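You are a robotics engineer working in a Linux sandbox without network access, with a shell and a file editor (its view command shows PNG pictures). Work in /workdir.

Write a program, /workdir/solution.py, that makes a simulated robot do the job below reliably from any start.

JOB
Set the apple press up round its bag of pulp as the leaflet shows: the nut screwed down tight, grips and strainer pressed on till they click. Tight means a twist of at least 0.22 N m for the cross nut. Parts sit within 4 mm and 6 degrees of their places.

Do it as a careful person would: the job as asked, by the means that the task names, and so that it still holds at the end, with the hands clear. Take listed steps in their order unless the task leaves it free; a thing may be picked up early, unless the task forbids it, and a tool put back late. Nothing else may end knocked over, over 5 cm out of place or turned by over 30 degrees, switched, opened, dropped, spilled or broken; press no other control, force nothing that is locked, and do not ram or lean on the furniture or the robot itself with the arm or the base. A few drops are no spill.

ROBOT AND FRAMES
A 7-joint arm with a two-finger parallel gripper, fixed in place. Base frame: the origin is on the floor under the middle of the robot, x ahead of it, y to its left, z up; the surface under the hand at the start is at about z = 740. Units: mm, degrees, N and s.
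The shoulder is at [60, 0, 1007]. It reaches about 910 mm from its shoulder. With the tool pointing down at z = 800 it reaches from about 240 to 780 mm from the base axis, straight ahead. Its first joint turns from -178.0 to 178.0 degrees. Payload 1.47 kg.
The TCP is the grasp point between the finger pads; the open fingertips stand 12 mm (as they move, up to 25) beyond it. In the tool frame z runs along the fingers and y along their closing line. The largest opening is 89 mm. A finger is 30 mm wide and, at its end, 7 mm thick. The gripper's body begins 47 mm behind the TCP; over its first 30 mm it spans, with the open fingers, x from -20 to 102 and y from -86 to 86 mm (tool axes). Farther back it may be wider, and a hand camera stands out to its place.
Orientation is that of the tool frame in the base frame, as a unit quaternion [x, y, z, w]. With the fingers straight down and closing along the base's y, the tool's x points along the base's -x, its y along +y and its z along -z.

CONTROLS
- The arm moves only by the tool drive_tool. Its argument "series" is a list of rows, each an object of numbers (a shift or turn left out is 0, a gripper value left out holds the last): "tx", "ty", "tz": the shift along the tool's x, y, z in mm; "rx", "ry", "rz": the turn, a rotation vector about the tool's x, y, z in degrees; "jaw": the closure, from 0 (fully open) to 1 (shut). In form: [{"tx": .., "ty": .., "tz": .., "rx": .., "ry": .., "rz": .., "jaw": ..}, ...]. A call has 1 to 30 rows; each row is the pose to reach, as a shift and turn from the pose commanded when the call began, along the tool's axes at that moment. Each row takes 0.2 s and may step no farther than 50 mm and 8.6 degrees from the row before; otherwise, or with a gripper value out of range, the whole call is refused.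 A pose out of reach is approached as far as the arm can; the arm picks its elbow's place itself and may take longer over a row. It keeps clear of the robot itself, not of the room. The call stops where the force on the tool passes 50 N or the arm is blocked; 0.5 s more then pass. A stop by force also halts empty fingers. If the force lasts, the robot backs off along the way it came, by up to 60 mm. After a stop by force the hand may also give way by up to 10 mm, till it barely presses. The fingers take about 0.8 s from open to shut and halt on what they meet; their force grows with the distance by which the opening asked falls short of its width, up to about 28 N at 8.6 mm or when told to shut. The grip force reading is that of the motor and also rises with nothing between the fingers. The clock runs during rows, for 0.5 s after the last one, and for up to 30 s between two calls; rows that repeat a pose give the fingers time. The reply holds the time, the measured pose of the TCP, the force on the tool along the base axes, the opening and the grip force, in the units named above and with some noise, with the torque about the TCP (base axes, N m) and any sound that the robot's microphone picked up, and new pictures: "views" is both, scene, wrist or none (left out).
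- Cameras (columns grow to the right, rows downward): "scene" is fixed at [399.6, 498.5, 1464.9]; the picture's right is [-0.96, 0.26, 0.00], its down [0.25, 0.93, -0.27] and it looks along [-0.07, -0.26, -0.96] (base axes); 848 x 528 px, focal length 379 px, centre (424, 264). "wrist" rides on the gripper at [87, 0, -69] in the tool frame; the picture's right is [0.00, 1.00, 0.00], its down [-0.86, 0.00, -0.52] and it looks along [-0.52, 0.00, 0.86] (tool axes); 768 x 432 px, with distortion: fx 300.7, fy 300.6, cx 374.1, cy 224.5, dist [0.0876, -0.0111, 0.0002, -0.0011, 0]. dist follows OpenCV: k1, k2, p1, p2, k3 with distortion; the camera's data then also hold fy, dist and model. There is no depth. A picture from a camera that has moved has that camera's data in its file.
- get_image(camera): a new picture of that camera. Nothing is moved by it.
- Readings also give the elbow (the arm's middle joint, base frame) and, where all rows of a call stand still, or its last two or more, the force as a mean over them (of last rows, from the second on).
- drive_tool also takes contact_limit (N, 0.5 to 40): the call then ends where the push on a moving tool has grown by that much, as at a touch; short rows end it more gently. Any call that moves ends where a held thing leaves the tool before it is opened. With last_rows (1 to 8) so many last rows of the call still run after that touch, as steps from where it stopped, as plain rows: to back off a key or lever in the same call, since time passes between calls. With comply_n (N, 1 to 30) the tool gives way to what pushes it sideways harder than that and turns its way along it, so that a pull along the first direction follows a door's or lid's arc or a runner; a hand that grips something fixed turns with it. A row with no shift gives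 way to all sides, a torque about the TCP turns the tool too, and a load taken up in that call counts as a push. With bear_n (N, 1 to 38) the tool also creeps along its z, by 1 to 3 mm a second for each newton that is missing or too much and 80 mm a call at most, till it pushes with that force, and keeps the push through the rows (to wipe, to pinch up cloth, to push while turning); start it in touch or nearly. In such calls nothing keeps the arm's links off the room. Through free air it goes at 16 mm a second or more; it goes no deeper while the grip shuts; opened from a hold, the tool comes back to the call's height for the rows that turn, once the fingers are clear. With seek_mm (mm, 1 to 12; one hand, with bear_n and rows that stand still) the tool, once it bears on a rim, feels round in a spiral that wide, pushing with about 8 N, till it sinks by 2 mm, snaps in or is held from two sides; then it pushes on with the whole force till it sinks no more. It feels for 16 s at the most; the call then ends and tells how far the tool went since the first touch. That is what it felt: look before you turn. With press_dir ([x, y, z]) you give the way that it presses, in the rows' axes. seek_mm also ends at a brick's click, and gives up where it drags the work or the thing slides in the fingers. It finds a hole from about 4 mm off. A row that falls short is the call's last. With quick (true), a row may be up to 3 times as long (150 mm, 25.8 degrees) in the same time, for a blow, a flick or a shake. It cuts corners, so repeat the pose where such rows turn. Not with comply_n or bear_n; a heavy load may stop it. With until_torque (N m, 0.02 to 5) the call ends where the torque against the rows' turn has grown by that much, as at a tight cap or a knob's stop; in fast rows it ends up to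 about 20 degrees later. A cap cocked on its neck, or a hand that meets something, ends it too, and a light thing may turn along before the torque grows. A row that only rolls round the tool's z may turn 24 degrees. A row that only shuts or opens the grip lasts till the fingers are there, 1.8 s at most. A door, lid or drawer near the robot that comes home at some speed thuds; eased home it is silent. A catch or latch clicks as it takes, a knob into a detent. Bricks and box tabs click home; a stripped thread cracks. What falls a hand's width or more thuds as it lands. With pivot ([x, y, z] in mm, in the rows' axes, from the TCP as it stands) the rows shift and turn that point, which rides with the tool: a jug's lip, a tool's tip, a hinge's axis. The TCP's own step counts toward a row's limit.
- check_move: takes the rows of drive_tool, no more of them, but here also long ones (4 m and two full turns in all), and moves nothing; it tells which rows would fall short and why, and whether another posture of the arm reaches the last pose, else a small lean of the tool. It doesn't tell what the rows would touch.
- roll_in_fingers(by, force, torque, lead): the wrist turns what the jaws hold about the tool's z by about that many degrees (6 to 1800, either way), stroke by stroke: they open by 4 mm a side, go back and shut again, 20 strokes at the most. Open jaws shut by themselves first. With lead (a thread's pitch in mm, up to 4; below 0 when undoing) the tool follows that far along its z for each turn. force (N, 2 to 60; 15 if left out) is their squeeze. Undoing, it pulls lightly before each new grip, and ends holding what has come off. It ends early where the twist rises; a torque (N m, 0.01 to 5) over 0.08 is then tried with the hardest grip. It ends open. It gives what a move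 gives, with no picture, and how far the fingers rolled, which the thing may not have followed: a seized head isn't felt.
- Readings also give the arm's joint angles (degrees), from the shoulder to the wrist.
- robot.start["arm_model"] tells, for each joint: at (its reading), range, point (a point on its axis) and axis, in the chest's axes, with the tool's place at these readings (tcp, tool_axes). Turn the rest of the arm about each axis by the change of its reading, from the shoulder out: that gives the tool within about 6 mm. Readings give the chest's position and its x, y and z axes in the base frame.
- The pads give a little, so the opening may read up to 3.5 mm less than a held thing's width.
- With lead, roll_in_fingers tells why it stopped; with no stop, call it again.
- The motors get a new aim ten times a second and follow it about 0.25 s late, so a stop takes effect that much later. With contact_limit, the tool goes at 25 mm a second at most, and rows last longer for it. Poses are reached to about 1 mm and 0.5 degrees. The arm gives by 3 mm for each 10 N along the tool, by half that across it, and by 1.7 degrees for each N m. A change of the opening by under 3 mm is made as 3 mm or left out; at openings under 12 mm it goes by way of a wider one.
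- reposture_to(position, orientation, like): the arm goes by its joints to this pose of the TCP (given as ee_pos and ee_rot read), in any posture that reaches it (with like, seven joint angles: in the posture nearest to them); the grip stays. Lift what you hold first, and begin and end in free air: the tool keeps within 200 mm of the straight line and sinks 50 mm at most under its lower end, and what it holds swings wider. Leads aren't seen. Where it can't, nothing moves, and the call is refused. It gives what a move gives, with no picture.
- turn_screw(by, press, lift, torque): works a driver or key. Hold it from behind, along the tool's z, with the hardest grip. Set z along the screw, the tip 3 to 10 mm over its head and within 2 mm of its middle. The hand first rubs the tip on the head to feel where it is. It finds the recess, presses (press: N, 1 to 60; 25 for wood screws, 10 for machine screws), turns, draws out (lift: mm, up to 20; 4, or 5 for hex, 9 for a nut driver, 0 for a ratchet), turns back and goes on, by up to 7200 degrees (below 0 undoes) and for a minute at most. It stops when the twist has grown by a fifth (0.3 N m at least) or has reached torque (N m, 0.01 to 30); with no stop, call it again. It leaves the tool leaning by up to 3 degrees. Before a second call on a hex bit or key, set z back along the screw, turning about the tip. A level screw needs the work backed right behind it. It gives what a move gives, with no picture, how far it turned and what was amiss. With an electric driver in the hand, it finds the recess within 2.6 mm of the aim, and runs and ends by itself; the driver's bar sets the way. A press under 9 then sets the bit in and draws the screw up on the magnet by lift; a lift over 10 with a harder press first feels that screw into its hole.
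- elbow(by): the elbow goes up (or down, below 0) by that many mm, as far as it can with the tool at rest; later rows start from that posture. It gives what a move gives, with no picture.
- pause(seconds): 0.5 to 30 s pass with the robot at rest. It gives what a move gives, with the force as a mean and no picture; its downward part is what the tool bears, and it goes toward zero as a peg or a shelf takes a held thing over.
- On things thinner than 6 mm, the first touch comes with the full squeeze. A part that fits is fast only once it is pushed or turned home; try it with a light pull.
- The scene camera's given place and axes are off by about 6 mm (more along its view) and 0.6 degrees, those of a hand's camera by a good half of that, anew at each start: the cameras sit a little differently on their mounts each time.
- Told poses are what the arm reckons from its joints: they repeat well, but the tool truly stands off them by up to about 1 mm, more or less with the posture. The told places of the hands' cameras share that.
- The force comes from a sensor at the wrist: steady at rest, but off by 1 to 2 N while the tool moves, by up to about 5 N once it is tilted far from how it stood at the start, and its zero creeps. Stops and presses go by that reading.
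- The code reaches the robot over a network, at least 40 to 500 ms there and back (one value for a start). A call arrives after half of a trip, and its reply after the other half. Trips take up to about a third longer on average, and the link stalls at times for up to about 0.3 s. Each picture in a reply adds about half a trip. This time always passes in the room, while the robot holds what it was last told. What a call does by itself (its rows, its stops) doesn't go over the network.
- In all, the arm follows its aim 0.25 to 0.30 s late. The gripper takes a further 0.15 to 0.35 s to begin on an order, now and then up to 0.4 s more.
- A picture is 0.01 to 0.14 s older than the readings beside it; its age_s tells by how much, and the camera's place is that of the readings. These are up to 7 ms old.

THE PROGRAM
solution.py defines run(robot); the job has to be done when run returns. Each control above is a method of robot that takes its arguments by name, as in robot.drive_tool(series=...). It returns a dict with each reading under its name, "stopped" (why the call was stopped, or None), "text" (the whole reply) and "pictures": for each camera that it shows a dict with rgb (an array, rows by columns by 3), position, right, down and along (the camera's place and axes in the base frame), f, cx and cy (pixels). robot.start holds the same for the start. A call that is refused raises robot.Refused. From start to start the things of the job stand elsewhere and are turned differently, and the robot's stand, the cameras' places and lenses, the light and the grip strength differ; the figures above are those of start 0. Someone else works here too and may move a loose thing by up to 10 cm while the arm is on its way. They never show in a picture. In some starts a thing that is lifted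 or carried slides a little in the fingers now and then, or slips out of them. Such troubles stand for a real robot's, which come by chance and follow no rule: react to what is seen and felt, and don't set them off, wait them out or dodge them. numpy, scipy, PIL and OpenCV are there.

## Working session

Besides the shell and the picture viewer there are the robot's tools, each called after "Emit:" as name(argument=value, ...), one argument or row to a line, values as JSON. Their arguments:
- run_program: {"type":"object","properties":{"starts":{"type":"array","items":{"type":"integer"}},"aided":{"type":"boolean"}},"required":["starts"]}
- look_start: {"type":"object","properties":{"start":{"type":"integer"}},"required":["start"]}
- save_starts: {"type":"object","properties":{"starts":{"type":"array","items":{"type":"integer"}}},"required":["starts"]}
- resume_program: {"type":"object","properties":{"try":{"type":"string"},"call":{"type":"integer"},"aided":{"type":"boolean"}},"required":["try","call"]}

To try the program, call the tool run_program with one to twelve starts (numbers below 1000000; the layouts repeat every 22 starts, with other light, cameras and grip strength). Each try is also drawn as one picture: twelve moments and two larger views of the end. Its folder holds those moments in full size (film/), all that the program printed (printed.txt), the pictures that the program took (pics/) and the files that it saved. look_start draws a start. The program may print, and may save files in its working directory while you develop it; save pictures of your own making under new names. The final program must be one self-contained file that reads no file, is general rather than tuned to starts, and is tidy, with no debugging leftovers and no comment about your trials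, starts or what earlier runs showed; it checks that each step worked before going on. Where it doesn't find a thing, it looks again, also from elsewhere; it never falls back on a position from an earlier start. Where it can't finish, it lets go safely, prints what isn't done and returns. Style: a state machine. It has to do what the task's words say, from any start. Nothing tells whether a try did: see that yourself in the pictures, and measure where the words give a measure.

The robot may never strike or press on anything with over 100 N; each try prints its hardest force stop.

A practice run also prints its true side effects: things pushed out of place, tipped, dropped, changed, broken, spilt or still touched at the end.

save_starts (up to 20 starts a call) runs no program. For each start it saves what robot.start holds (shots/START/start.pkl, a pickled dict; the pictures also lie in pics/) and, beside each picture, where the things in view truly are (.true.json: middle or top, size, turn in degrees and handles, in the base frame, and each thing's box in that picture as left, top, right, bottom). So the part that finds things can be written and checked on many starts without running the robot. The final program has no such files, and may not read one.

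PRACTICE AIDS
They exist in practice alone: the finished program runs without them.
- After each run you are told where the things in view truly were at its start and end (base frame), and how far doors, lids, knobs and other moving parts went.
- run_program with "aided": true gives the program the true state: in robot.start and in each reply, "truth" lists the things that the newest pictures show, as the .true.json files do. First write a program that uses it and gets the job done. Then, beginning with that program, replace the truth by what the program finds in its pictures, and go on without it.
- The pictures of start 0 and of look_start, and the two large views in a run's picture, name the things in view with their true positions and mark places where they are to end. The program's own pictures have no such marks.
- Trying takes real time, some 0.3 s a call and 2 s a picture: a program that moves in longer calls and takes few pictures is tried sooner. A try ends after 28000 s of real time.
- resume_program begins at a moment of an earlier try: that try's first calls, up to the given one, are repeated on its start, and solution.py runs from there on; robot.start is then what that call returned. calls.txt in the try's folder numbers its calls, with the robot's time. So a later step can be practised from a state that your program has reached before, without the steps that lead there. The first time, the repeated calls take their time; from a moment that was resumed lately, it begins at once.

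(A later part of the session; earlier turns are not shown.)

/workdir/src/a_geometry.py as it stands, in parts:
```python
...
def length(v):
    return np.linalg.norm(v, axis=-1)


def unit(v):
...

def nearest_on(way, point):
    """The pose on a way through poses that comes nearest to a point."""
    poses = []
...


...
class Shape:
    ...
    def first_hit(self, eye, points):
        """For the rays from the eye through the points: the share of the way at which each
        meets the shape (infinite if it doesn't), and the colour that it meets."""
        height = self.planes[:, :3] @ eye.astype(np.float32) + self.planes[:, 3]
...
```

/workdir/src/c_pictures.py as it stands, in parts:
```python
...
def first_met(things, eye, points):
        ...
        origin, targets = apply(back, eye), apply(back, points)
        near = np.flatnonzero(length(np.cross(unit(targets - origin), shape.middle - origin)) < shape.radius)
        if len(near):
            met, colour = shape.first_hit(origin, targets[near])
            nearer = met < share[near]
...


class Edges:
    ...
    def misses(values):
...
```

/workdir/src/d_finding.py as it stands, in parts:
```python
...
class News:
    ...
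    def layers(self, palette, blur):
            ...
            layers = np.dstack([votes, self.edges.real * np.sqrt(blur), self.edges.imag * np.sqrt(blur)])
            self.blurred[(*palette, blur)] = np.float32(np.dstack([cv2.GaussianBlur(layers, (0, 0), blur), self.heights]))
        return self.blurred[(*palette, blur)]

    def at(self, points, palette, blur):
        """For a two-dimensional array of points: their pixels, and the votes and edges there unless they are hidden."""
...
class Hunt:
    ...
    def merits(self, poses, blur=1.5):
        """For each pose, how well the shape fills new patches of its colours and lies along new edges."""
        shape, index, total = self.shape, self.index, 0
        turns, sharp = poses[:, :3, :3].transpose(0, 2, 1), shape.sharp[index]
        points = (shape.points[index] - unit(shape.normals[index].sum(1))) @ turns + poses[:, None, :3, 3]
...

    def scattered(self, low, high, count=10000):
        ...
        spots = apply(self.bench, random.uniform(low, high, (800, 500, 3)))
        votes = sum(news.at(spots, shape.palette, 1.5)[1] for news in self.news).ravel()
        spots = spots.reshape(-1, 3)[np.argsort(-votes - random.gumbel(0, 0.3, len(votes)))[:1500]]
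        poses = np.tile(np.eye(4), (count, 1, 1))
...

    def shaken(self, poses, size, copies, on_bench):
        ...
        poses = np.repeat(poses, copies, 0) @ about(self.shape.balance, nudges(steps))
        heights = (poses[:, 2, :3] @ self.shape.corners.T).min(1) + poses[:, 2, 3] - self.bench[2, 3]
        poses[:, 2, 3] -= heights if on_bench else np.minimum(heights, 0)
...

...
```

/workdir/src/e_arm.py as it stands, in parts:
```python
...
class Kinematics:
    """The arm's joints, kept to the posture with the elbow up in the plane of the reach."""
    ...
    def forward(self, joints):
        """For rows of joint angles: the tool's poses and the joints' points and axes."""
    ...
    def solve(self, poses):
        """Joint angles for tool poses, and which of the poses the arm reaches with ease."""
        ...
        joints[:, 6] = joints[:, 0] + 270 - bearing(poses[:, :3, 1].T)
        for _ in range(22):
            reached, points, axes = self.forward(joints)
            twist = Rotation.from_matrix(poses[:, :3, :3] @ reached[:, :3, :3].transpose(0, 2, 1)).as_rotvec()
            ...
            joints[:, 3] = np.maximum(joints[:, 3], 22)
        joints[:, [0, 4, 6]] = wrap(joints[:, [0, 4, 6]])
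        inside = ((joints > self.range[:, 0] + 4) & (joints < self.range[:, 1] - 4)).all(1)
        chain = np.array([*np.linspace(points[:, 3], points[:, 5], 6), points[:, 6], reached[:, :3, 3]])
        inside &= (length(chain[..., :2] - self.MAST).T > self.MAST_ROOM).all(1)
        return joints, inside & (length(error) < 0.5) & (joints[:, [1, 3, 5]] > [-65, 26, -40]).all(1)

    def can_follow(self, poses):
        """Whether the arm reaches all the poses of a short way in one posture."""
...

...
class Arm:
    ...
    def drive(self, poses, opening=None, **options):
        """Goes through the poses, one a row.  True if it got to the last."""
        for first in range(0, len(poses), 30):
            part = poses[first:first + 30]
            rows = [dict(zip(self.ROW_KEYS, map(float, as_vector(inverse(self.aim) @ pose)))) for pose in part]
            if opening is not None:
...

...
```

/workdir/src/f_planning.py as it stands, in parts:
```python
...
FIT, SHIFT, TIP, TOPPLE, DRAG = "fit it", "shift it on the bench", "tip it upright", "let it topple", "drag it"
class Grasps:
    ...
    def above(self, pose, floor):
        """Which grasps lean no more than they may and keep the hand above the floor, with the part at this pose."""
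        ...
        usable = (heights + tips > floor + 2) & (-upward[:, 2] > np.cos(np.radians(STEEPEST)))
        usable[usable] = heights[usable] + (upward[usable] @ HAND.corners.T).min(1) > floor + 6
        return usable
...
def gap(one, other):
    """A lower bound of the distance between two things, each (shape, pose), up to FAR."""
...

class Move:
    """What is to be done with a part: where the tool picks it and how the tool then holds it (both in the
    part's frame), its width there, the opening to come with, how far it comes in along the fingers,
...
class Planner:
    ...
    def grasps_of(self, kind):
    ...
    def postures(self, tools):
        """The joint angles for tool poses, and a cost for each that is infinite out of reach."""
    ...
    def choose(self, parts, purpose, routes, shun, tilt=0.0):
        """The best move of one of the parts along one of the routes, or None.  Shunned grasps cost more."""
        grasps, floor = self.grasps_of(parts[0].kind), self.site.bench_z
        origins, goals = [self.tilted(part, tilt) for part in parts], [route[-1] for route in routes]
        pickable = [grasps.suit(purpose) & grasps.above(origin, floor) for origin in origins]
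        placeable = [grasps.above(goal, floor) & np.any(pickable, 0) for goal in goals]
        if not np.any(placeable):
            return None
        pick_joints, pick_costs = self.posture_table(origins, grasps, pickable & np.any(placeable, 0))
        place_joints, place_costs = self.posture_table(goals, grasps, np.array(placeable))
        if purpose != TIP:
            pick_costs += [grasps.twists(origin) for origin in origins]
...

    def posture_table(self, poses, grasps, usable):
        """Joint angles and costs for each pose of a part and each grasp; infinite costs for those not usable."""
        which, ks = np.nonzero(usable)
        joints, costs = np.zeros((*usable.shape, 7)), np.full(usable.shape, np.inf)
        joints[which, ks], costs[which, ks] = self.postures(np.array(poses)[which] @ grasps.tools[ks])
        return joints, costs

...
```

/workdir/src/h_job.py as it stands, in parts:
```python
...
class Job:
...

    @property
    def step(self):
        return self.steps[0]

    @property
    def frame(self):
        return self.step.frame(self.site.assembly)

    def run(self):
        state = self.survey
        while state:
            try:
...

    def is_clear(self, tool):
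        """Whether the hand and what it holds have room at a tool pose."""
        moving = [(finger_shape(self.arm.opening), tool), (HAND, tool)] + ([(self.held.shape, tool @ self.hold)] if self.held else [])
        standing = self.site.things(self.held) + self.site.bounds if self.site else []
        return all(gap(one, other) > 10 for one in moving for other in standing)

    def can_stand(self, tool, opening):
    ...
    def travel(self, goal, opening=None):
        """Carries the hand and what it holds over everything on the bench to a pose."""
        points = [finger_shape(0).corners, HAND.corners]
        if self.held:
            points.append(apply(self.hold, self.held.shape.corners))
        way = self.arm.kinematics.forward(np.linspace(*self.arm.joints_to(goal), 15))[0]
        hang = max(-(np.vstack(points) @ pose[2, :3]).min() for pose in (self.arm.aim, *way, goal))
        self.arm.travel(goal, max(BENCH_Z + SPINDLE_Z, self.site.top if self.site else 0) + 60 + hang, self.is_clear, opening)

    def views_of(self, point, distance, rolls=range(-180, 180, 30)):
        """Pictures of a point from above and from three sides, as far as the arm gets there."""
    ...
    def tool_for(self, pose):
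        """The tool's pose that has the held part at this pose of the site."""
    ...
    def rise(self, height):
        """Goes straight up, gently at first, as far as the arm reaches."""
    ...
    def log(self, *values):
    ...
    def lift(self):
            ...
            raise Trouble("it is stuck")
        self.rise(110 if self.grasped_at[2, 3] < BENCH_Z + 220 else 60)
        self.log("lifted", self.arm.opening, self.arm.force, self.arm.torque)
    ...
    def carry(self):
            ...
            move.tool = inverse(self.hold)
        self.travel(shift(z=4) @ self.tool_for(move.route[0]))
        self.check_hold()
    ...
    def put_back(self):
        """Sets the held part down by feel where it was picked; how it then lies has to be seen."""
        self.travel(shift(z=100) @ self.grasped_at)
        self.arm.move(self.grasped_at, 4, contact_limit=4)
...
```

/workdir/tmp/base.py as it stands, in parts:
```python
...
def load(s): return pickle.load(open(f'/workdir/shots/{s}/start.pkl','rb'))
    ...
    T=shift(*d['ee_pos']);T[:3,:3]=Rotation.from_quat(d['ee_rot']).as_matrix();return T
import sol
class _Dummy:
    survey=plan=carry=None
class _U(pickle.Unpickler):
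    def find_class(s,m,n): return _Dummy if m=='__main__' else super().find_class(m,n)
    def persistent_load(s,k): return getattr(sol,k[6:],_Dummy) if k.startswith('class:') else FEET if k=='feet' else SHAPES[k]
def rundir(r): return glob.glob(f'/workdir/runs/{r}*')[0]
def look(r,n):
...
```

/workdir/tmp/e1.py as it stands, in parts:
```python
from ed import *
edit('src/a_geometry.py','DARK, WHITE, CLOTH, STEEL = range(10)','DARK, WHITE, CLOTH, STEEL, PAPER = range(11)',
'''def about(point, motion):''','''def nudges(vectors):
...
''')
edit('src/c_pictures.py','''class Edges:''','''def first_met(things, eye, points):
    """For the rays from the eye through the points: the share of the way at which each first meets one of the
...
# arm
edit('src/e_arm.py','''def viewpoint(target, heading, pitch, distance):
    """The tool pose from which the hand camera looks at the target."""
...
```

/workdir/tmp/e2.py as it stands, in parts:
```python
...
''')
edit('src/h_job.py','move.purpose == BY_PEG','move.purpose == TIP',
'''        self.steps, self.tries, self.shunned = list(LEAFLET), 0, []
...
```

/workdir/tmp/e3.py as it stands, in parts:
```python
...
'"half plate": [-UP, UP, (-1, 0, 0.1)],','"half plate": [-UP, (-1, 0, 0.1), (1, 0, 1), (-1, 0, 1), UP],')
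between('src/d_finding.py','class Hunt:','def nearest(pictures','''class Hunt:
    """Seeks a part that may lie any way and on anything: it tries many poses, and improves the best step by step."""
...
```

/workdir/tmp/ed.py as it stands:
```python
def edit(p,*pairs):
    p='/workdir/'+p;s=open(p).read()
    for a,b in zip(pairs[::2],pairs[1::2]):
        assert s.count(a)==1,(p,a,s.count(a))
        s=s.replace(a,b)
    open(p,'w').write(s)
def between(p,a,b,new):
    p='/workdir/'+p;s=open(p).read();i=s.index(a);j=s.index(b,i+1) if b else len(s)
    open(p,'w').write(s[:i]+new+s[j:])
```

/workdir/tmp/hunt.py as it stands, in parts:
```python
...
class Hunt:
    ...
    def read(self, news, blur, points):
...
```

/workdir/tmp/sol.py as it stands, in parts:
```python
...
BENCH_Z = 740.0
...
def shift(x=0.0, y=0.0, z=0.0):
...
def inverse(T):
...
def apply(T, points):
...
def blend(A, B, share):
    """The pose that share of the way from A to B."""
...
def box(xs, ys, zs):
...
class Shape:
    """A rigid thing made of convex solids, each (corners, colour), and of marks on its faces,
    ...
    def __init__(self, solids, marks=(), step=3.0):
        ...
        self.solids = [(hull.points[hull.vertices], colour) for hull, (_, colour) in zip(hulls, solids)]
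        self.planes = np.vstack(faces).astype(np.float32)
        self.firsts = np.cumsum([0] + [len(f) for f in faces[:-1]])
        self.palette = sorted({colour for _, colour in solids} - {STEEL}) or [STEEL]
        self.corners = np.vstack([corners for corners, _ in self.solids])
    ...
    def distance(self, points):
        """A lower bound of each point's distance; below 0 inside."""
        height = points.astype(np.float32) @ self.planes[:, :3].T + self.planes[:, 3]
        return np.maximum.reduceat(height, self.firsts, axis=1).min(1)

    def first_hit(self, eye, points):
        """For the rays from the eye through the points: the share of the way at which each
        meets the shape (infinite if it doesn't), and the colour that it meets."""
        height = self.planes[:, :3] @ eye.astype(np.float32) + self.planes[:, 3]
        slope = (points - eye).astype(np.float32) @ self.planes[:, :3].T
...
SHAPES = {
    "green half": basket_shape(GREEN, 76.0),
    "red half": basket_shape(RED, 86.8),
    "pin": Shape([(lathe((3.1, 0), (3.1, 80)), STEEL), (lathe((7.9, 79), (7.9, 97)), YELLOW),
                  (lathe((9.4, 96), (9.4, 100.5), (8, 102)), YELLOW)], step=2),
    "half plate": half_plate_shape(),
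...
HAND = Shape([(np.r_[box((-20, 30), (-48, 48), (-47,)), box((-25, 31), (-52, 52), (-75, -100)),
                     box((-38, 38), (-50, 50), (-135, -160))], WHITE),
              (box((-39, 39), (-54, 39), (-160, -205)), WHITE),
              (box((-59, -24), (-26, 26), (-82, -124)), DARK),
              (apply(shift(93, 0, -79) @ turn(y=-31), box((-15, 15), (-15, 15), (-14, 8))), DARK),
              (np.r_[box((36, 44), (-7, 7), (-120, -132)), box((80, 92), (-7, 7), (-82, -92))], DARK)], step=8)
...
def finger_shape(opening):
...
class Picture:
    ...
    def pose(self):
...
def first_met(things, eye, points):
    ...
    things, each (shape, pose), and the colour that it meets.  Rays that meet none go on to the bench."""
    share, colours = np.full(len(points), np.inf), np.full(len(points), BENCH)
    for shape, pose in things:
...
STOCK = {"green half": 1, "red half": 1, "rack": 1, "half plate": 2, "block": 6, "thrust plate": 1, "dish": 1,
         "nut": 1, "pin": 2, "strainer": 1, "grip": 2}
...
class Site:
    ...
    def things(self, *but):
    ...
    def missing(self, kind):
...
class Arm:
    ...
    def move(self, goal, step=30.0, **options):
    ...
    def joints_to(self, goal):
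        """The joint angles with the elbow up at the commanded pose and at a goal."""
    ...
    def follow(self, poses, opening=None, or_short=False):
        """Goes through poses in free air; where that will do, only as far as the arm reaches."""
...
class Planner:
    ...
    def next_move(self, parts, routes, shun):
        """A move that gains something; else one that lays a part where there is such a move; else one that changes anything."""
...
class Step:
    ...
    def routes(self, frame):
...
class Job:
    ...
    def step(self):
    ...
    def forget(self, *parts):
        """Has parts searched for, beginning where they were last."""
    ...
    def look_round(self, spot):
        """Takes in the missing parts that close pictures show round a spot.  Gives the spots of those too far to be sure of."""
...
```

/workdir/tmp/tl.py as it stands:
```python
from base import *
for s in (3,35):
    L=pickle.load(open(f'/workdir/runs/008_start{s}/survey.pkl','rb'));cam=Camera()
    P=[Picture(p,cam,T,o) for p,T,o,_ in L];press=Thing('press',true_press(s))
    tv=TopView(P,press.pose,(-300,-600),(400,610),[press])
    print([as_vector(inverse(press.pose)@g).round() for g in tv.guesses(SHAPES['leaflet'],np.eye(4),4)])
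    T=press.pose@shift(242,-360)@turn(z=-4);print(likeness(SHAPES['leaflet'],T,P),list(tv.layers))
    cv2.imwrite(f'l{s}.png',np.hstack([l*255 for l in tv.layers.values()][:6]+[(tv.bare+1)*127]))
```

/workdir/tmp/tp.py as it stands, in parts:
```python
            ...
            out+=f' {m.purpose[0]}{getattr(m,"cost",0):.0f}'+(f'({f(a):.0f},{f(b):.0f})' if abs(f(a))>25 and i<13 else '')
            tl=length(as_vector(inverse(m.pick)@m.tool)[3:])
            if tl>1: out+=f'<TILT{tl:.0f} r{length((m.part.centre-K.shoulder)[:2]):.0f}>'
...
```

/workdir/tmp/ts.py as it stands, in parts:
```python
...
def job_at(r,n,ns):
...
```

```bash
cd /workdir/tmp; cat > e.py <<'E'
from ed import *
between('src/e_arm.py','        for _ in range(22):\n','        joints[:, [0, 4, 6]] = wrap','''        unsolved = np.ones(len(poses), bool)
        for busy in batches(np.flatnonzero(length(wrists) < 760)):
            for _ in range(22):
                step, unsolved[busy] = self.step_toward(poses[busy], joints[busy])
                joints[np.ix_(busy, self.MOVING)] += step / np.maximum(1, np.abs(step).max(1, keepdims=True) / 20)
                joints[busy, 3], busy = np.maximum(joints[busy, 3], 22), busy[unsolved[busy]]
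                if not len(busy):
                    break
''')
edit('src/e_arm.py','''        chain = np.array([*np.linspace(points[:, 3], points[:, 5], 6), points[:, 6], reached[:, :3, 3]])
''','''        points = self.forward(joints)[1]
        chain = np.array([*np.linspace(points[:, 3], points[:, 5], 6), points[:, 6], poses[:, :3, 3]])
''','inside & (length(error) < 0.5) &','inside & ~unsolved &',
'''    def can_follow(self, poses):''','''    def step_toward(self, poses, joints):
        """The change of the moving joints that brings the tool nearer to the poses, and which it still misses."""
        reached, points, axes = self.forward(joints)
        twist = Rotation.from_matrix(poses[:, :3, :3] @ reached[:, :3, :3].transpose(0, 2, 1)).as_rotvec()
        error = np.c_[poses[:, :3, 3] - reached[:, :3, 3], 300 * twist]
        slopes = np.concatenate([np.cross(axes, reached[:, None, :3, 3] - points), 300 * axes], 2)[:, self.MOVING]
        normal = slopes @ slopes.transpose(0, 2, 1) + 30 * np.eye(6)
        return np.degrees(np.linalg.solve(normal, slopes @ error[:, :, None])[:, :, 0]), length(error) > 0.5

    def can_follow(self, poses):''')
edit('src/a_geometry.py','''def nearest_on(''','''def batches(rows, size=1000):
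    return [rows[first:first + size] for first in range(0, len(rows), size)]


def nearest_on(''')
edit('src/c_pictures.py','''        near = np.flatnonzero(length(np.cross(unit(targets - origin), shape.middle - origin)) < shape.radius)
        if len(near):
''','''        for near in batches(np.flatnonzero(length(np.cross(unit(targets - origin), shape.middle - origin)) < shape.radius)):
''')
edit('src/e_arm.py','''        for first in range(0, len(poses), 30):
            part = poses[first:first + 30]
''','''        for part in batches(poses, 30):
''')
edit('src/d_finding.py','''        shape, index, total = self.shape, self.index, 0
''','''        if len(poses) > 1000:
            return np.concatenate([self.merits(batch, blur) for batch in batches(poses)])
        shape, index, total = self.shape, self.index, 0
''','''        votes = sum(news.at(spots, shape.palette, 1.5)[1] for news in self.news).ravel()
''','''        votes = np.concatenate([sum(news.at(batch, shape.palette, 1.5)[1] for news in self.news) for batch in batches(spots, 100)]).ravel()
''')
E
python3 e.py; cat > t2.py <<'E'
from base import *
K=Kinematics(load(0));P,q0,ok0=pickle.load(open('ik.pkl','rb'))
t=time.time();q,ok=K.solve(P);print(time.time()-t,ok.mean(),(ok!=ok0).sum(),np.abs(q-q0)[ok&ok0].max())
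w=length(P[:, :3, 3] - 247 * P[:, :3, 2] - K.shoulder);print(w[ok0].max(),np.percentile(w[~ok0],[10,30,50,70]))
E
OMP_NUM_THREADS=1 python3 t2.py; OMP_NUM_THREADS=1 python3 t.py 2>&1 | cut -c1-150
```

```text
0.23896265029907227 0.650125 2 1.9128906371324774
722.3030221181815 [217.05 721.59 775.14 835.68]
import 107 MB peak 87 now
loaded 157 MB peak 136 now
   hunt green half [596.   208.   759.65] [523. 244. 786.] [-1.  0.  0.] [1681.24    0.65 2285.85    1.56   -0.98    0.  ] [523. 245. 786.] [-1.  0.  
hunt 330 MB peak 183 now
         8568972 function calls (8568859 primitive calls) in 64.721 seconds

   Ordered by: cumulative time
   List reduced from 343 to 22 due to restriction <22>

   ncalls  tottime  percall  cumtime  percall filename:lineno(function)
        1    0.001    0.001   64.721   64.721 /workdir/tmp/sol.py:2360(look_round)
        1    0.000    0.000   64.266   64.266 /workdir/tmp/sol.py:1050(hunt)
     2087    0.908    0.000   34.401    0.016 /workdir/tmp/sol.py:522(__init__)
       51    0.002    0.000   33.964    0.666 /workdir/tmp/sol.py:921(best_fit)
     2095    1.230    0.001   31.235    0.015 /workdir/tmp/sol.py:505(first_met)
       51    0.001    0.000   23.144    0.454 /workdir/tmp/sol.py:645(refine)
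       51    0.135    0.003   23.143    0.454 /workdir/tmp/sol.py:603(fit)
        3    0.000    0.000   22.613    7.538 /workdir/tmp/sol.py:1069(fitted)
    15895    8.123    0.001   22.252    0.001 /workdir/tmp/sol.py:194(first_hit)
        1    0.000    0.000   19.527   19.527 /workdir/tmp/sol.py:1033(lying)
        7    0.004    0.001   14.997    2.142 /workdir/tmp/sol.py:858(improved)
  194/110    1.567    0.008   14.786    0.134 /workdir/tmp/sol.py:819(merits)
    33882   13.582    0.000   13.582    0.000 {method 'reduceat' of 'numpy.ufunc' objects}
      149    0.010    0.000   10.734    0.072 /workdir/tmp/sol.py:666(edge_marks)
   240655    9.534    0.000    9.534    0.000 {method 'reduce' of 'numpy.ufunc' objects}
        5    0.113    0.023    9.162    1.832 /workdir/tmp/sol.py:747(guesses)
     3960    7.991    0.002    7.991    0.002 {filter2D}
       51    0.001    0.000    7.127    0.140 /workdir/tmp/sol.py:903(rate)
    19301    4.854    0.000    6.966    0.000 /workdir/tmp/sol.py:464(project)
        5    0.002    0.000    4.736    0.947 /workdir/tmp/sol.py:1058(add)
      752    0.638    0.001    4.468    0.006 /workdir/tmp/sol.py:798(at)
   117173    0.153    0.000    4.122    0.000 /workdir/tmp/sol.py:67(length)


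plan 330 MB peak 201 now
         4846195 function calls (4845263 primitive calls) in 16.105 seconds

   Ordered by: cumulative time
   List reduced from 278 to 16 due to restriction <16>

   ncalls  tottime  percall  cumtime  percall filename:lineno(function)
        1    0.000    0.000   16.104   16.104 /workdir/tmp/sol.py:1575(next_move)
       14    0.109    0.008   15.832    1.131 /workdir/tmp/sol.py:1492(choose)
      6/2    0.004    0.001   15.497    7.749 /workdir/tmp/sol.py:1614(shifting)
       28    0.183    0.007   13.465    0.481 /workdir/tmp/sol.py:1551(posture_table)
       28    0.403    0.014   13.262    0.474 /workdir/tmp/sol.py:1451(postures)
       89    0.555    0.006   11.350    0.128 /workdir/tmp/sol.py:1126(solve)
     6084    2.493    0.000    9.426    0.002 /workdir/tmp/sol.py:1148(step_toward)
        5    0.000    0.000    6.113    1.223 /workdir/tmp/sol.py:1591(gaining_move)
     6248    4.559    0.001    5.319    0.001 /workdir/tmp/sol.py:1112(forward)
        4    0.000    0.000    4.281    1.070 /workdir/tmp/sol.py:1580(<lambda>)
        5    0.001    0.000    0.853    0.171 /workdir/tmp/sol.py:1628(tipping)
       84    0.839    0.010    0.839    0.010 {method 'argsort' of 'numpy.ndarray' objects}
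       73    0.000    0.000    0.809    0.011 /workdir/tmp/sol.py:1479(crowding)
```

```bash
cd /workdir/tmp; cp sol.py sol_old.py; cat > e.py <<'E'
from ed import *
edit('src/a_geometry.py','''        self.planes = np.vstack(faces).astype(np.float32)
        self.firsts = np.cumsum([0] + [len(f) for f in faces[:-1]])
''','''        counts = [len(planes) for planes in faces]
        self.stacks = [np.float32([planes for planes in faces if len(planes) == count]) for count in np.unique(counts)]
        self.stack_colours = np.array([colour for _, colour in solids])[np.argsort(counts, kind="stable")]
''')
between('src/a_geometry.py','        height = points.astype(np.float32) @','    def first_hit','''        points = np.float32([*points.T, np.ones(len(points))])
        return np.min([(planes @ points).max(1).min(0) for planes in self.stacks], 0)

''')
between('src/a_geometry.py','        height = self.planes[:, :3] @ eye',None,'''        rays, nearness = np.float32(points - eye).T, []
        for planes in self.stacks:
            heights = (planes @ np.float32([*eye, 1]))[..., None] + 1e-9
            met = planes[..., :3] / -heights @ rays
            enter, leave = met.min(1, where=heights > 0, initial=1e9), met.max(1, where=heights < 0, initial=0)
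            nearness.extend(enter * (enter > leave))
        return 1 / np.maximum(np.max(nearness, 0), 1e-9), self.stack_colours[np.argmax(nearness, 0)]
''')
edit('src/a_geometry.py','meets the shape (infinite if it doesn\'t)','meets the shape (huge if it doesn\'t)')
edit('src/c_pictures.py','share, colours = np.full(len(points), np.inf), np.full','share, colours = np.full(len(points), 1e6), np.full')
edit('tmp/base.py','import sol\n','''import sol
def _ga(s,n):
    if n in('stacks','stack_colours'):
        o=Shape(s.__dict__['solids'],step=100);s.stacks,s.stack_colours=o.stacks,o.stack_colours;return getattr(s,n)
    raise AttributeError(n)
Shape.__getattr__=_ga
''')
E
python3 e.py; cat > t2.py <<'E'
from base import *
import sol_old as o
rng=np.random.default_rng(0)
for k in ('press','green half','dish','block','nut'):
  for n in (100,800):
    a,b=SHAPES[k],o.SHAPES[k];P=rng.uniform(a.low,a.high,(n,3));e=np.array([100.,200,300]);r=[]
    for s in a,b:
        t=time.time()
        for _ in range(50): h=s.first_hit(e,P)
        t1=time.time()
        for _ in range(50): d=s.distance(P)
        r.append((h,d,(t1-t)*20,(time.time()-t1)*20))
    (h,d,*ta),(h2,d2,*tb)=r
    print(k,n,len(a.stacks),np.round(ta,2),np.round(tb,2),np.abs(np.minimum(h[0],9)-np.minimum(h2[0],9)).max(),(h[1]!=h2[1])[h[0]<9].sum(),np.abs(d-d2).max(),len(a.points),len(b.points))
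E
OMP_NUM_THREADS=1 python3 t2.py; grep -n "first_hit\|first_met\|isfinite\|isinf" ../src/*.py | cut -c1-170
```

```text
press 100 6 [0.26 0.06] [0.59 0.24] 2.3841858e-07 0 0.0 2334 2334
press 800 6 [0.96 0.22] [4.91 2.01] 1.7881393e-07 0 0.0 2334 2334
green half 100 4 [0.17 0.04] [0.38 0.16] 1.7881393e-07 0 0.0 2306 2306
green half 800 4 [0.64 0.12] [3.21 1.37] 3.5762787e-07 0 0.0 2306 2306
dish 100 2 [0.08 0.02] [0.16 0.07] 1.7881393e-07 0 0.0 474 474
dish 800 2 [0.25 0.05] [1.23 0.51] 1.7881393e-07 0 0.0 474 474
block 100 2 [0.05 0.01] [0.06 0.02] 1.1920929e-07 0 0.0 530 530
block 800 2 [0.09 0.02] [0.33 0.16] 1.1920929e-07 0 0.0 530 530
nut 100 3 [0.08 0.02] [0.08 0.03] 1.1920929e-07 0 0.0 1480 1480
nut 800 3 [0.21 0.04] [0.5  0.19] 3.5762787e-07 0 0.0 1480 1480
../src/a_geometry.py:195:    def first_hit(self, eye, points):
../src/c_pictures.py:104:def first_met(things, eye, points):
../src/c_pictures.py:112:            met, colour = shape.first_hit(origin, targets[near])
../src/c_pictures.py:132:        share, behind = first_met([(shape, pose), *picture.fingers, *others], eye, apply(pose, lifted))
../src/d_finding.py:53:        share, colours = shape.first_hit(apply(inverse(rest), 8000 * UP), apply(inverse(rest), floor))
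../src/d_finding.py:94:        share, colours = first_met(known, eye, ends)
../src/d_finding.py:218:    unhidden = first_met([*picture.fingers, *others], picture.pose[:3, 3], corners)[0] >= 1
../src/f_planning.py:247:        for k in np.flatnonzero(np.isfinite(costs)):
../src/f_planning.py:249:        return tools[costs.argmin()] if np.isfinite(costs.min()) else None
```

```bash
cd /workdir/tmp; cat > e.py <<'E'
from ed import *
edit('src/a_geometry.py','''        return 1 / np.maximum(np.max(nearness, 0), 1e-9), self.stack_colours[np.argmax(nearness, 0)]
''','''        with np.errstate(divide="ignore"):
            return 1 / np.max(nearness, 0), self.stack_colours[np.argmax(nearness, 0)]
''','nearness.extend(enter * (enter > leave))','nearness.extend(np.where(enter > leave, enter, 0))',
'meets the shape (huge if it doesn\'t)','meets the shape (infinite if it doesn\'t)',
'return np.linalg.norm(v, axis=-1)','return np.sqrt(np.einsum("...i,...i", v, v))')
edit('src/c_pictures.py','share, colours = np.full(len(points), 1e6), np.full','share, colours = np.full(len(points), np.inf), np.full')
E
python3 e.py;OMP_NUM_THREADS=1 python3 t.py 2>&1 | cut -c1-150 | head -34
```

```text
import 92 MB peak 91 now
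loaded 153 MB peak 133 now
   hunt green half [596.   208.   759.65] [523. 244. 786.] [-1.  0.  0.] [1681.24    0.65 2285.85    1.56   -0.98    0.  ] [523. 245. 786.] [-1.  0.  
hunt 336 MB peak 182 now
         9091122 function calls (9091009 primitive calls) in 43.138 seconds

   Ordered by: cumulative time
   List reduced from 362 to 22 due to restriction <22>

   ncalls  tottime  percall  cumtime  percall filename:lineno(function)
        1    0.001    0.001   43.138   43.138 /workdir/tmp/sol.py:2361(look_round)
        1    0.000    0.000   42.880   42.880 /workdir/tmp/sol.py:1051(hunt)
       51    0.002    0.000   17.007    0.333 /workdir/tmp/sol.py:922(best_fit)
     2087    0.792    0.000   16.571    0.008 /workdir/tmp/sol.py:523(__init__)
        1    0.000    0.000   15.120   15.120 /workdir/tmp/sol.py:1034(lying)
     2095    1.144    0.001   13.425    0.006 /workdir/tmp/sol.py:506(first_met)
        7    0.003    0.000   12.695    1.814 /workdir/tmp/sol.py:859(improved)
  194/110    1.295    0.007   12.606    0.115 /workdir/tmp/sol.py:820(merits)
       51    0.001    0.000   11.701    0.229 /workdir/tmp/sol.py:646(refine)
       51    0.117    0.002   11.700    0.229 /workdir/tmp/sol.py:604(fit)
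        3    0.000    0.000    9.923    3.308 /workdir/tmp/sol.py:1070(fitted)
        5    0.105    0.021    8.544    1.709 /workdir/tmp/sol.py:748(guesses)
   243029    8.294    0.000    8.294    0.000 {method 'reduce' of 'numpy.ufunc' objects}
     3960    7.772    0.002    7.772    0.002 {filter2D}
    19301    4.288    0.000    6.132    0.000 /workdir/tmp/sol.py:465(project)
    15895    2.377    0.000    6.003    0.000 /workdir/tmp/sol.py:195(first_hit)
      149    0.008    0.000    5.903    0.040 /workdir/tmp/sol.py:667(edge_marks)
      752    0.572    0.001    4.114    0.005 /workdir/tmp/sol.py:799(at)
    65734    0.041    0.000    4.047    0.000 {method 'max' of 'numpy.ndarray' objects}
        5    0.002    0.000    3.530    0.706 /workdir/tmp/sol.py:1059(add)
       51    0.001    0.000    3.475    0.068 /workdir/tmp/sol.py:904(rate)
```

```bash
cd /workdir/tmp; cat > t2.py <<'E'
import resource,tracemalloc
from ts import *
def wrapm(cls,name):
    f=getattr(cls,name)
    def g(*a,**k):
        c0=tracemalloc.get_traced_memory()[0];tracemalloc.reset_peak();r=f(*a,**k);c,p=tracemalloc.get_traced_memory()
        if p-c0>15e6: print(cls.__name__,name,'before',c0>>20,'peak',p>>20,'after',c>>20,'rss',resource.getrusage(resource.RUSAGE_SELF).ru_maxrss//1024,flush=True)
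        return r
    setattr(cls,name,g)
for c,n in((News,'__init__'),(TopView,'__init__'),(TopView,'guesses'),(Hunt,'scattered'),(Hunt,'improved'),(Planner,'choose'),(Site,'review'),(Picture,'__init__')): wrapm(c,n)
tracemalloc.start()
r='033_start104';j,ds=job_at(r,'49r' if os.path.exists(rundir(r)+'/st49r.pkl') else [f.split('/st')[-1][:-4] for f in sorted(glob.glob(rundir(r)+'/st*r.pkl'),key=os.path.getmtime)][0],(56,60,64,68));part=j.held;j.forget(part);j.held=None
j.look_round(np.array([596.,208,760]))
ps=[p for p in j.site.loose if p.kind==part.kind]
m=j.planner.next_move(ps,j.step.routes(j.frame),[])
E
OMP_NUM_THREADS=1 python3 t2.py 2>&1 | cut -c1-150 | head -50
```

```text
Picture __init__ before 1 peak 49 after 6 rss 140
Picture __init__ before 6 peak 53 after 10 rss 143
Picture __init__ before 11 peak 58 after 15 rss 148
Picture __init__ before 16 peak 63 after 20 rss 153
News __init__ before 23 peak 47 after 30 rss 153
News __init__ before 30 peak 54 after 38 rss 153
News __init__ before 38 peak 62 after 46 rss 161
News __init__ before 46 peak 70 after 53 rss 171
TopView __init__ before 53 peak 68 after 64 rss 172
TopView guesses before 64 peak 86 after 74 rss 190
Hunt scattered before 94 peak 121 after 95 rss 232
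Hunt improved before 95 peak 172 after 135 rss 289
Hunt scattered before 134 peak 162 after 135 rss 294
Hunt improved before 135 peak 182 after 135 rss 338
Hunt improved before 134 peak 160 after 134 rss 338
Hunt improved before 134 peak 160 after 134 rss 338
Hunt improved before 134 peak 160 after 134 rss 338
Hunt improved before 134 peak 160 after 134 rss 338
Hunt improved before 134 peak 160 after 134 rss 338
   hunt green half [596.   208.   759.65] [523. 244. 786.] [-1.  0.  0.] [1681.24    0.65 2285.85    1.56   -0.98    0.  ] [523. 245. 786.] [-1.  0.  
Planner choose before 46 peak 113 after 46 rss 338
Planner choose before 46 peak 177 after 46 rss 338
Planner choose before 46 peak 113 after 46 rss 338
Planner choose before 46 peak 166 after 46 rss 338
Planner choose before 46 peak 113 after 46 rss 338
Planner choose before 46 peak 155 after 46 rss 338
Planner choose before 46 peak 113 after 46 rss 338
Planner choose before 46 peak 144 after 46 rss 338
Planner choose before 46 peak 113 after 46 rss 338
```

```bash
cd /workdir/tmp; cat > e.py <<'E'
from ed import *
edit('src/d_finding.py','heights = (poses[:, 2, :3] @ self.shape.corners.T).min(1) + poses[:, 2, 3] - self.bench[2, 3]',
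'heights = self.shape.lowest(poses[:, 2, :3]) + poses[:, 2, 3] - self.bench[2, 3]',
'''            self.blurred[(*palette, blur)] = np.float32(np.dstack([cv2.GaussianBlur(layers, (0, 0), blur), self.heights]))
        return self.blurred[(*palette, blur)]
''','''            self.blurred = {(*palette, blur): np.dstack([cv2.GaussianBlur(np.float32(layers), (0, 0), blur), self.heights])}
        return self.blurred[(*palette, blur)]
''')
edit('src/a_geometry.py','''    def first_hit(self, eye''','''    def lowest(self, ups):
        """The height of the shape's lowest point along each of these directions."""
        return np.concatenate([[], *((batch @ self.corners.T).min(1) for batch in batches(ups))])

    def first_hit(self, eye''')
edit('src/f_planning.py','(upward[usable] @ HAND.corners.T).min(1)','HAND.lowest(upward[usable])',
'''        placeable = [grasps.above(goal, floor) & np.any(pickable, 0) for goal in goals]
        if not np.any(placeable):
            return None
        pick_joints, pick_costs = self.posture_table(origins, grasps, pickable & np.any(placeable, 0))
        place_joints, place_costs = self.posture_table(goals, grasps, np.array(placeable))
''','''        placeable = np.array([grasps.above(goal, floor) for goal in goals])
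        pick_joints, pick_costs = self.posture_table(origins, grasps, pickable & placeable.any(0))
        place_joints, place_costs = self.posture_table(goals, grasps, placeable & np.isfinite(pick_costs).any(0))
''','''        joints, costs = np.zeros((*usable.shape, 7)), np.full(usable.shape, np.inf)
        joints[which, ks], costs[which, ks] = self.postures(np.array(poses)[which] @ grasps.tools[ks])
''','''        joints, costs = np.zeros((*usable.shape, 7), np.float32), np.full(usable.shape, np.inf)
        for which, ks in zip(*(batches(index, 40000) for index in np.nonzero(usable))):
            joints[which, ks], costs[which, ks] = self.postures(np.array(poses)[which] @ grasps.tools[ks])
''','''        which, ks = np.nonzero(usable)
''','','''        grasps, floor = self.grasps_of(parts[0].kind), self.site.bench_z
''','''        if not routes:
            return None
        grasps, floor = self.grasps_of(parts[0].kind), self.site.bench_z
''')
E
python3 e.py;OMP_NUM_THREADS=1 python3 t2.py 2>&1 | cut -c1-150 | tail -n +9 | head -50
```

```text
TopView __init__ before 53 peak 68 after 64 rss 168
TopView guesses before 64 peak 86 after 74 rss 188
Hunt scattered before 94 peak 121 after 95 rss 240
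Hunt improved before 95 peak 128 after 95 rss 246
Hunt scattered before 94 peak 121 after 95 rss 246
Hunt improved before 95 peak 128 after 95 rss 246
Hunt improved before 94 peak 126 after 94 rss 246
Hunt improved before 94 peak 126 after 94 rss 246
Hunt improved before 94 peak 126 after 94 rss 246
Hunt improved before 94 peak 126 after 94 rss 246
Hunt improved before 94 peak 126 after 94 rss 246
   hunt green half [596.   208.   759.65] [523. 244. 786.] [-1.  0.  0.] [1681.24    0.65 2285.85    1.56   -0.98    0.  ] [523. 245. 786.] [-1.  0.  
Planner choose before 46 peak 92 after 46 rss 246
Planner choose before 46 peak 96 after 46 rss 246
Planner choose before 46 peak 96 after 46 rss 246
Planner choose before 46 peak 94 after 46 rss 246
Planner choose before 46 peak 93 after 46 rss 246
Planner choose before 46 peak 92 after 46 rss 246
Planner choose before 46 peak 92 after 46 rss 246
Planner choose before 46 peak 89 after 46 rss 246
Planner choose before 46 peak 92 after 46 rss 246
```

```bash
cd /workdir/tmp; cat > e.py <<'E'
from ed import *
edit('src/f_planning.py','''class Move:
''','''def solids_of(things):
    return [apply(pose, corners) for shape, pose in things for corners, _ in shape.solids]


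def relief(solids, room=0):
    """A map of the base frame from above: the top of the highest convex solid within this room of each cell."""
    cell, count = 5, 560
    tops = np.full((count, count), -1e4, np.float32)
    for corners in sorted(solids, key=lambda corners: corners[:, 2].max()):
        cv2.fillConvexPoly(tops, cv2.convexHull(np.int32(corners[:, :2] / cell + count / 2)), corners[:, 2].max())
    return cv2.dilate(tops, cv2.getStructuringElement(cv2.MORPH_ELLIPSE, (2 * room // cell + 1,) * 2))


class Move:
''','''    def posture_table(self''','''    def skyline(self, part):
        """A relief for a carried part to keep above.  Loose things may have been moved, and missing ones be anywhere."""
        site = self.site
        floor = site.bench_z + max([20] + [SHAPES[kind].high[2] for kind in STOCK if site.missing(kind)])
        loose = relief(solids_of(thing for thing in site.loose if thing is not part), 110)
        return np.maximum(relief(solids_of(site.things(part) + site.bounds), 20), np.maximum(loose, floor)) + 22

    def low_way(self, part, carried, first, last):
        """Tool poses from one posture to another that are no higher than need be for the arm and for what it
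        carries, each (shape, pose in the tool's frame).  None if the arm can't follow them."""
        postures = np.linspace(first, last, 8 + int(np.abs(last - first).sum() / 5))
        way, skyline, heights = self.kinematics.forward(postures)[0], self.skyline(part), []
        for tool, joints in zip(way, postures):
            links = [centre + box(*[(-radius, radius)] * 3) for centre, radius in zip(*self.kinematics.links(joints))]
            solids = links + solids_of((shape, tool @ pose) for shape, pose in carried)
            heights.append(tool[2, 3] + (skyline + relief([corners * [1, 1, -1] for corners in solids])).max())
        apart = np.abs(np.subtract.outer(*[range(len(way))] * 2))
        heights = (heights - 40 * np.maximum(apart - 2, 0)).max(1)
        heights[[0, -1]] = np.maximum(heights[[0, -1]], way[[0, -1], 2, 3])
        way[:, 2, 3] = np.minimum(np.maximum.accumulate(heights), np.maximum.accumulate(heights[::-1])[::-1])
        joints, reached = self.kinematics.solve(way)
        return way if reached.all() and np.abs(np.diff(joints, axis=0)).max() < 30 else None

    def posture_table(self''')
edit('src/h_job.py','''    def is_clear(self, tool):
        """Whether the hand and what it holds have room at a tool pose."""
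        moving = [(finger_shape(self.arm.opening), tool), (HAND, tool)] + ([(self.held.shape, tool @ self.hold)] if self.held else [])
        standing = self.site.things(self.held) + self.site.bounds if self.site else []
        return all(gap(one, other) > 10 for one in moving for other in standing)
''','''    @property
    def carried(self):
        """The hand and what it holds, each as (shape, pose in the tool's frame)."""
        hand = [(finger_shape(self.arm.opening), np.eye(4)), (HAND, np.eye(4))]
        return hand + ([(self.held.shape, self.hold)] if self.held else [])

    def is_clear(self, tool):
        """Whether the hand and what it holds have room at a tool pose."""
        standing = self.site.things(self.held) + self.site.bounds if self.site else []
        return all(gap((shape, tool @ pose), other) > 10 for shape, pose in self.carried for other in standing)
''','''        points = [finger_shape(0).corners, HAND.corners]
        if self.held:
            points.append(apply(self.hold, self.held.shape.corners))
''','''        points = np.vstack(solids_of([*self.carried, (finger_shape(0), np.eye(4))]))
''','hang = max(-(np.vstack(points) @ pose[2, :3]).min()','hang = max(-(points @ pose[2, :3]).min()',
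'''    def views_of(self''','''    def skim(self, goal):
        """Carries the held part to a pose as low as is safe, so that it can't fall far."""
        way = self.planner.low_way(self.held, self.carried, *self.arm.joints_to(goal))
        self.log("low way", way is not None and len(way))
        if way is None:
            self.travel(goal)
        else:
            self.arm.follow([*way, goal])

    def views_of(self''','self.rise(110 if self.grasped_at[2, 3] < BENCH_Z + 220 else 60)','self.rise(40)',
'self.travel(shift(z=4) @ self.tool_for(move.route[0]))','self.skim(shift(z=4) @ self.tool_for(move.route[0]))',
'self.travel(shift(z=100) @ self.grasped_at)','self.skim(shift(z=50) @ self.grasped_at)')
s=open('tp.py').read()
s=s.replace("            tl=length","""            if m.purpose in(FIT,SHIFT):
                car=[(finger_shape(m.width),np.eye(4)),(HAND,np.eye(4)),(m.part.shape,inverse(m.tool))];A=shift(z=48)@m.part.pose@m.pick;B=shift(z=4)@m.route[0]@m.tool
                t1=time.time();w=pl.low_way(m.part,car,*K.solve([A,B])[0]);t1=time.time()-t1
                if w is None: out+='<HIGH>'
                else:
                    ds=np.r_[0,np.cumsum(length(np.diff(w[:,:2,3],axis=0)))];lo=np.array([apply(T@inverse(m.tool),m.part.shape.corners)[:,2].min()-740 for T in w])
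                    g=min(gap((sh,blend(a_,b_,u)@p_),o) for a_,b_ in zip(w,w[1:]) for u in(0,.5) for sh,p_ in car for o in site.things(m.part)+site.bounds)
                    out+=f'[{lo[0]:.0f},{np.interp(ds[-1]/2,ds,lo):.0f},{lo.max():.0f}]'+(f'G{g:.0f}' if g<12 else '')
            tl=length""")
open('tl.py','w').write(s)
E
python3 e.py; (OMP_NUM_THREADS=1 python3 tl.py 0 18 0 2 4 6 8 10 12 14 16 18 20 > o1.txt 2>&1 &  OMP_NUM_THREADS=1 python3 tl.py 0 18 1 3 5 7 9 11 13 15 17 19 21 > o2.txt 2>&1; wait); cat o1.txt o2.txt | cut -c1-520
```

```text
== 0 |gr f1[47,150,171]|re f1[128,304,304]|pi f1[128,128,197]|pi f1[94,94,218]|ha f3(30,30)[58,272,304]|ha f3<HIGH>|bl f3[48,66,304]|bl f3[48,54,304]|bl f3[48,143,304]|bl f4[48,85,306]|bl f3[48,97,304]|bl f3[48,256,304]|th f1[48,175,304]|nu s2<HIGH> t4 f1[49,200,304]|gr f0[48,214,322]|gr f1[48,101,322]|di f2[48,104,157]|st f2[78,85,312]
== 2 |gr f1<HIGH>|re f1[66,238,304]|pi f1[128,128,197]|pi f1[94,94,217]|ha f3[104,304,305]|ha f3[49,208,305]|bl f3[48,191,304]|bl f3[48,48,304]|bl f3[48,224,304]|bl f4[48,119,306]|bl f3[48,81,304]|bl f4[97,256,304]|th f1[66,191,304]|nu t3 f0[94,94,304]|gr f0[51,171,322]|gr f1[48,178,322]|di f2[65,201,256]|st f2[78,85,312]
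== 4 |gr f1[87,174,304]|re f1[128,304,304]|pi f1[128,128,197]|pi f1[93,94,217]|ha f3[122,304,304]|ha f3[49,208,305]|bl f3[48,191,304]|bl f3[48,202,304]|bl f3(30,30)[48,202,304]|bl f4[48,196,306]|bl f3[48,42,304]|bl f5(-40,-40)[92,264,304]|th f1[48,191,304]|nu t5 f1[94,93,304]|gr f1[94,94,322]|gr f1[94,94,322]|di f3<HIGH>|st f2[78,87,318]
== 6 |gr f1[108,170,304]|re f1[128,231,304]|pi f1[128,128,197]|pi f1[94,94,218]|ha f3(30,30)[58,198,304]|ha f3[48,197,306]|bl f3[48,191,304]|bl f3[48,48,304]|bl f4[48,196,304]|bl f4[48,200,304]|bl f3[48,175,304]|bl f4[48,252,305]|th f1[48,191,304]|nu t3 f1[85,155,304]|gr f1[94,109,322]|gr f1[48,189,322]|di f3[94,93,346]|st f2[78,78,246]
== 8 |gr f1[128,128,304]|re f1[128,209,304]|pi f1[128,128,197]|pi f1[94,94,217]|ha f3<HIGH>|ha f3[67,202,305]|bl f3[111,191,304]|bl f3[57,200,304]|bl f3(30,30)[50,67,306]|bl f3(30,30)[48,52,306]|bl f3[48,202,304]|bl f3[53,240,297]|th f1[66,175,304]|nu t3 f1[57,194,304]|gr f0[171,176,322]|gr f1<HIGH>|di f6<HIGH>|st f2[78,88,318]
== 10 |gr f1<HIGH>|re f1[128,181,304]|pi f1<HIGH>|pi f2[94,93,220]|ha f3(30,30)[59,255,305]|ha f3[167,208,305]|bl f3[48,148,304]|bl f3[48,107,304]|bl f3(30,30)[48,46,307]|bl f3[48,198,304]|bl f4[64,240,304]|bl f4[66,240,304]|th f1[48,191,304]|nu s1[94,268,304] t3 f0[49,156,304]|gr f0[78,94,322]|gr f0[66,106,322]|di f2[48,104,104]|st f2[78,78,246]
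== 12 |gr f4<HIGH>|re f1[128,263,304]|pi f1[128,129,197]|pi f2[94,93,220]|ha f3(30,30)<HIGH>|ha f3<HIGH>|bl f3[48,195,304]|bl f3[48,66,304]|bl f5[67,140,304]|bl f6[67,238,304]|bl f3[66,222,304]|bl f8[105,240,305]|th f1(30,30)[48,118,304]|nu s1<HIGH> t3 f0[49,142,304]|gr f0[105,261,322]|gr f1[48,230,322]|di f2[48,48,104]|st f2[78,85,312]
== 14 |gr f1[128,170,170]|re f1[128,294,304]|pi f1[128,128,197]|pi f1[94,94,217]|ha f3[82,293,304]|ha f3(30,30)[68,210,308]|bl f3[48,186,304]|bl f3[48,155,304]|bl f3(30,30)[48,137,304]|bl f4[48,112,306]|bl f4[48,200,304]|bl f4[65,304,305]|th f0[66,191,304]|nu f2[66,152,304]|gr f0[171,171,322]|gr f4<HIGH>|di f4[48,222,247]|st f2[78,85,312]
== 16 |gr f1[47,238,238]|re f1[104,304,304]|pi f1[128,128,197]|pi f1[94,93,217]|ha f3(30,30)[66,197,304]|ha f3[48,197,306]|bl f3[48,191,304]|bl f3[48,48,304]|bl f3(30,30)[48,48,307]|bl f4[48,236,304]|bl f4[103,203,306]|bl f7[104,219,304]|th f1[48,191,304]|nu t3 f0[94,94,304]|gr f0[188,236,322]|gr f1<HIGH>|di f4[48,46,112]|st f3[78,78,246]
== 18 |gr f1[127,170,170]|re f1[168,304,304]|pi f1[128,128,197]|pi f1[93,94,217]|ha f3[104,304,304]|ha f3[204,208,306]|bl f3[48,197,304]|bl f3[48,167,304]|bl f3(30,30)[50,45,305]|bl f6[48,68,306]|bl f3[48,42,304]|bl f3[48,252,306]|th f1[48,191,304]|nu t4 f1[85,155,304]|gr f0[66,112,322]|gr f0[65,95,322]|di f4<HIGH>|st f2[78,85,312]
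== 20 |gr f1[47,187,231]|re f1[128,300,304]|pi f1[128,128,197]|pi f2[93,94,211]|ha f3(30,30)[58,197,304]|ha f3[67,197,306]|bl f3[48,218,304]|bl f3[51,155,304]|bl f3(30,30)[67,66,307]|bl f4[66,192,304]|bl f3[67,240,306]|bl f3[66,138,304]|th f1[71,191,304]|nu t3 f2[94,94,304]|gr f0[48,145,322]|gr f0[48,184,322]|di f2[48,48,104]|st f2[78,78,246]
== 1 |gr f4[128,170,170]|re f1[128,234,304]|pi f1[128,128,197]|pi f1[94,94,218]|ha f3(30,30)[58,268,305]|ha f3[48,202,305]|bl f3[48,48,304]|bl f3[48,98,304]|bl f4[48,69,305]|bl f4[48,229,305]|bl f3[48,147,304]|bl f3[67,252,306]|th f1[48,175,304]|nu t5 f1[85,156,304]|gr f0[65,167,322]|gr f0[48,179,322]|di f3[104,104,104]|st f2[78,85,312]
== 3 |gr f4(40,40)[128,169,170]|re f1[128,290,304]|pi f1<HIGH>|pi f2[94,93,212]|ha f3(30,30)[58,197,304]|ha f3[48,197,306]|bl f5[48,212,304]|bl f4[48,48,304]|bl f3[48,235,304]|bl f3[48,156,304]|bl f3[77,240,304]|bl f4[136,304,304]|th f1[66,174,304]|nu f0[89,116,304]|gr f0[48,171,322]|gr f1[66,144,322]|di f2[48,104,104]|st f2[78,78,246]
== 5 |gr f2[66,120,171]|re f1[128,168,304]|pi f1[128,128,197]|pi f1[94,94,217]|ha f3(30,30)[104,199,304]|ha f3[48,197,306]|bl f3[48,174,304]|bl f3[48,54,304]|bl f4[48,46,305]|bl f5(40,40)[48,105,306]|bl f3[48,184,304]|bl f4[103,256,304]|th f1<HIGH>|nu s1<HIGH> t3 f0[49,223,304]|gr f0[48,184,322]|gr f0[94,94,322]|di f4[48,47,104]|st f2[78,85,312]
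== 7 |gr f1<HIGH>|re f1[128,274,304]|pi f1[128,129,197]|pi f2[94,93,220]|ha f3(30,30)[202,265,304]|ha f3[87,197,306]|bl f3[48,176,304]|bl f3<HIGH>|bl f3(30,30)[48,74,304]|bl f4[48,198,304]|bl f3[48,201,304]|bl f4[104,274,304]|th f1[48,199,304]|nu s2[65,205,293]<TILT28 r829> t3 f0[49,161,304]|gr f0<HIGH>|gr f1[94,124,322]|di f2[48,197,197]|st f2[78,78,246]
== 9 |gr f1[127,238,238]|re f1[128,247,304]|pi f1[128,128,197]|pi f1[94,94,217]|ha f3[83,291,305]|ha f3[234,221,305]|bl f3[48,134,304]|bl f3[48,93,304]|bl f3(30,30)[48,183,304]|bl f4[140,239,304]|bl f3<HIGH>|bl f5[124,252,306]|th f1[48,73,304]|nu s1[66,110,291] t3 f1[49,156,304]|gr f1<HIGH>|gr f1<HIGH>|di f6[48,46,113]|st f3[78,85,312]
== 11 |gr f1[128,128,304]|re f1[128,270,304]|pi f1[128,128,197]|pi f1[94,94,217]|ha f3[59,214,305]|ha f3[67,208,305]|bl f3[109,257,304]|bl f3[48,104,304]|bl f3(30,30)[49,45,306]|bl f4[48,174,306]|bl f3[48,50,304]|bl f8<HIGH>|th f1[151,191,304]|nu t4 f1[66,87,304]|gr f0[94,93,322]|gr f1[66,80,322]|di f7[48,104,113]|st f3[78,85,312]
== 13 |gr f1<HIGH>|re f1[128,227,297]|pi f1[128,129,197]|pi f2[94,93,220]|ha f3(30,30)[126,228,305]|ha f3(30,30)<HIGH>|bl f3[48,58,304]|bl f3<HIGH>|bl f3(30,30)[251,218,307]|bl f3(30,30)[48,198,304]|bl f4[66,228,304]|bl f4[66,240,304]|th f1[48,118,304]|nu t7 f0[90,142,304]|gr f1[48,248,322]|gr f1<HIGH>|di f2[48,104,104]|st f2[78,78,246]
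== 15 |gr f1[127,170,170]|re f1[128,229,304]|pi f1[128,128,197]|pi f1[93,94,225]|ha f3[66,286,304]|ha f3[98,202,308]|bl f3[48,81,304]|bl f5[48,63,304]|bl f3[48,191,304]|bl f4[48,224,305]|bl f3[48,222,304]|bl f4[104,304,304]|th f1[48,159,304]|nu s1[55,94,94] t8 f0[94,198,304]|gr f0[74,123,322]|gr f0[188,345,345]|di f2[48,113,230]|st f2[78,88,318]
== 17 |gr f1[66,117,171]|re f1[128,254,304]|pi f1[128,128,197]|pi f1[94,94,217]|ha f3[66,274,304]|ha f3[49,208,305]|bl f3[66,155,304]|bl f3[48,66,304]|bl f4[48,201,304]|bl f4[48,230,306]|bl f3[66,68,304]|bl f4[66,224,304]|th f0[71,191,304]|nu s2<HIGH> t4 f1[66,216,304]|gr f0[65,129,322]|gr f0[48,188,322]|di f6[48,67,113]|st f3[78,85,312]
== 19 |gr f1[128,170,170]|re f6(40,40)<HIGH>|pi f1[128,128,197]|pi f1[94,94,197]|ha f3<HIGH>|ha f3[48,201,306]|bl f3[48,214,304]|bl f3[54,66,304]|bl f3[48,198,304]|bl f4[48,217,304]|bl f3[66,71,304]|bl f4[68,240,306]|th f1[66,238,304]|nu t3 f1[85,195,304]|gr f0[48,171,322]|gr f1[48,201,322]|di f6<HIGH>|st f2[78,78,246]
== 21 |gr f1[128,238,238]|re f1[128,227,304]|pi f1[128,128,197]|pi f1[94,94,218]|ha f3(30,30)[162,225,304]|ha f3[48,197,306]|bl f3[48,191,304]|bl f3[48,148,304]|bl f4[48,160,304]|bl f4(30,30)[48,202,307]|bl f4[82,240,305]|bl f4[60,256,304]|th f1[71,191,304]|nu t3 f0[94,94,304]|gr f0[65,208,322]|gr f1<HIGH>|di f2[48,197,197]|st f2[78,78,246]
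```

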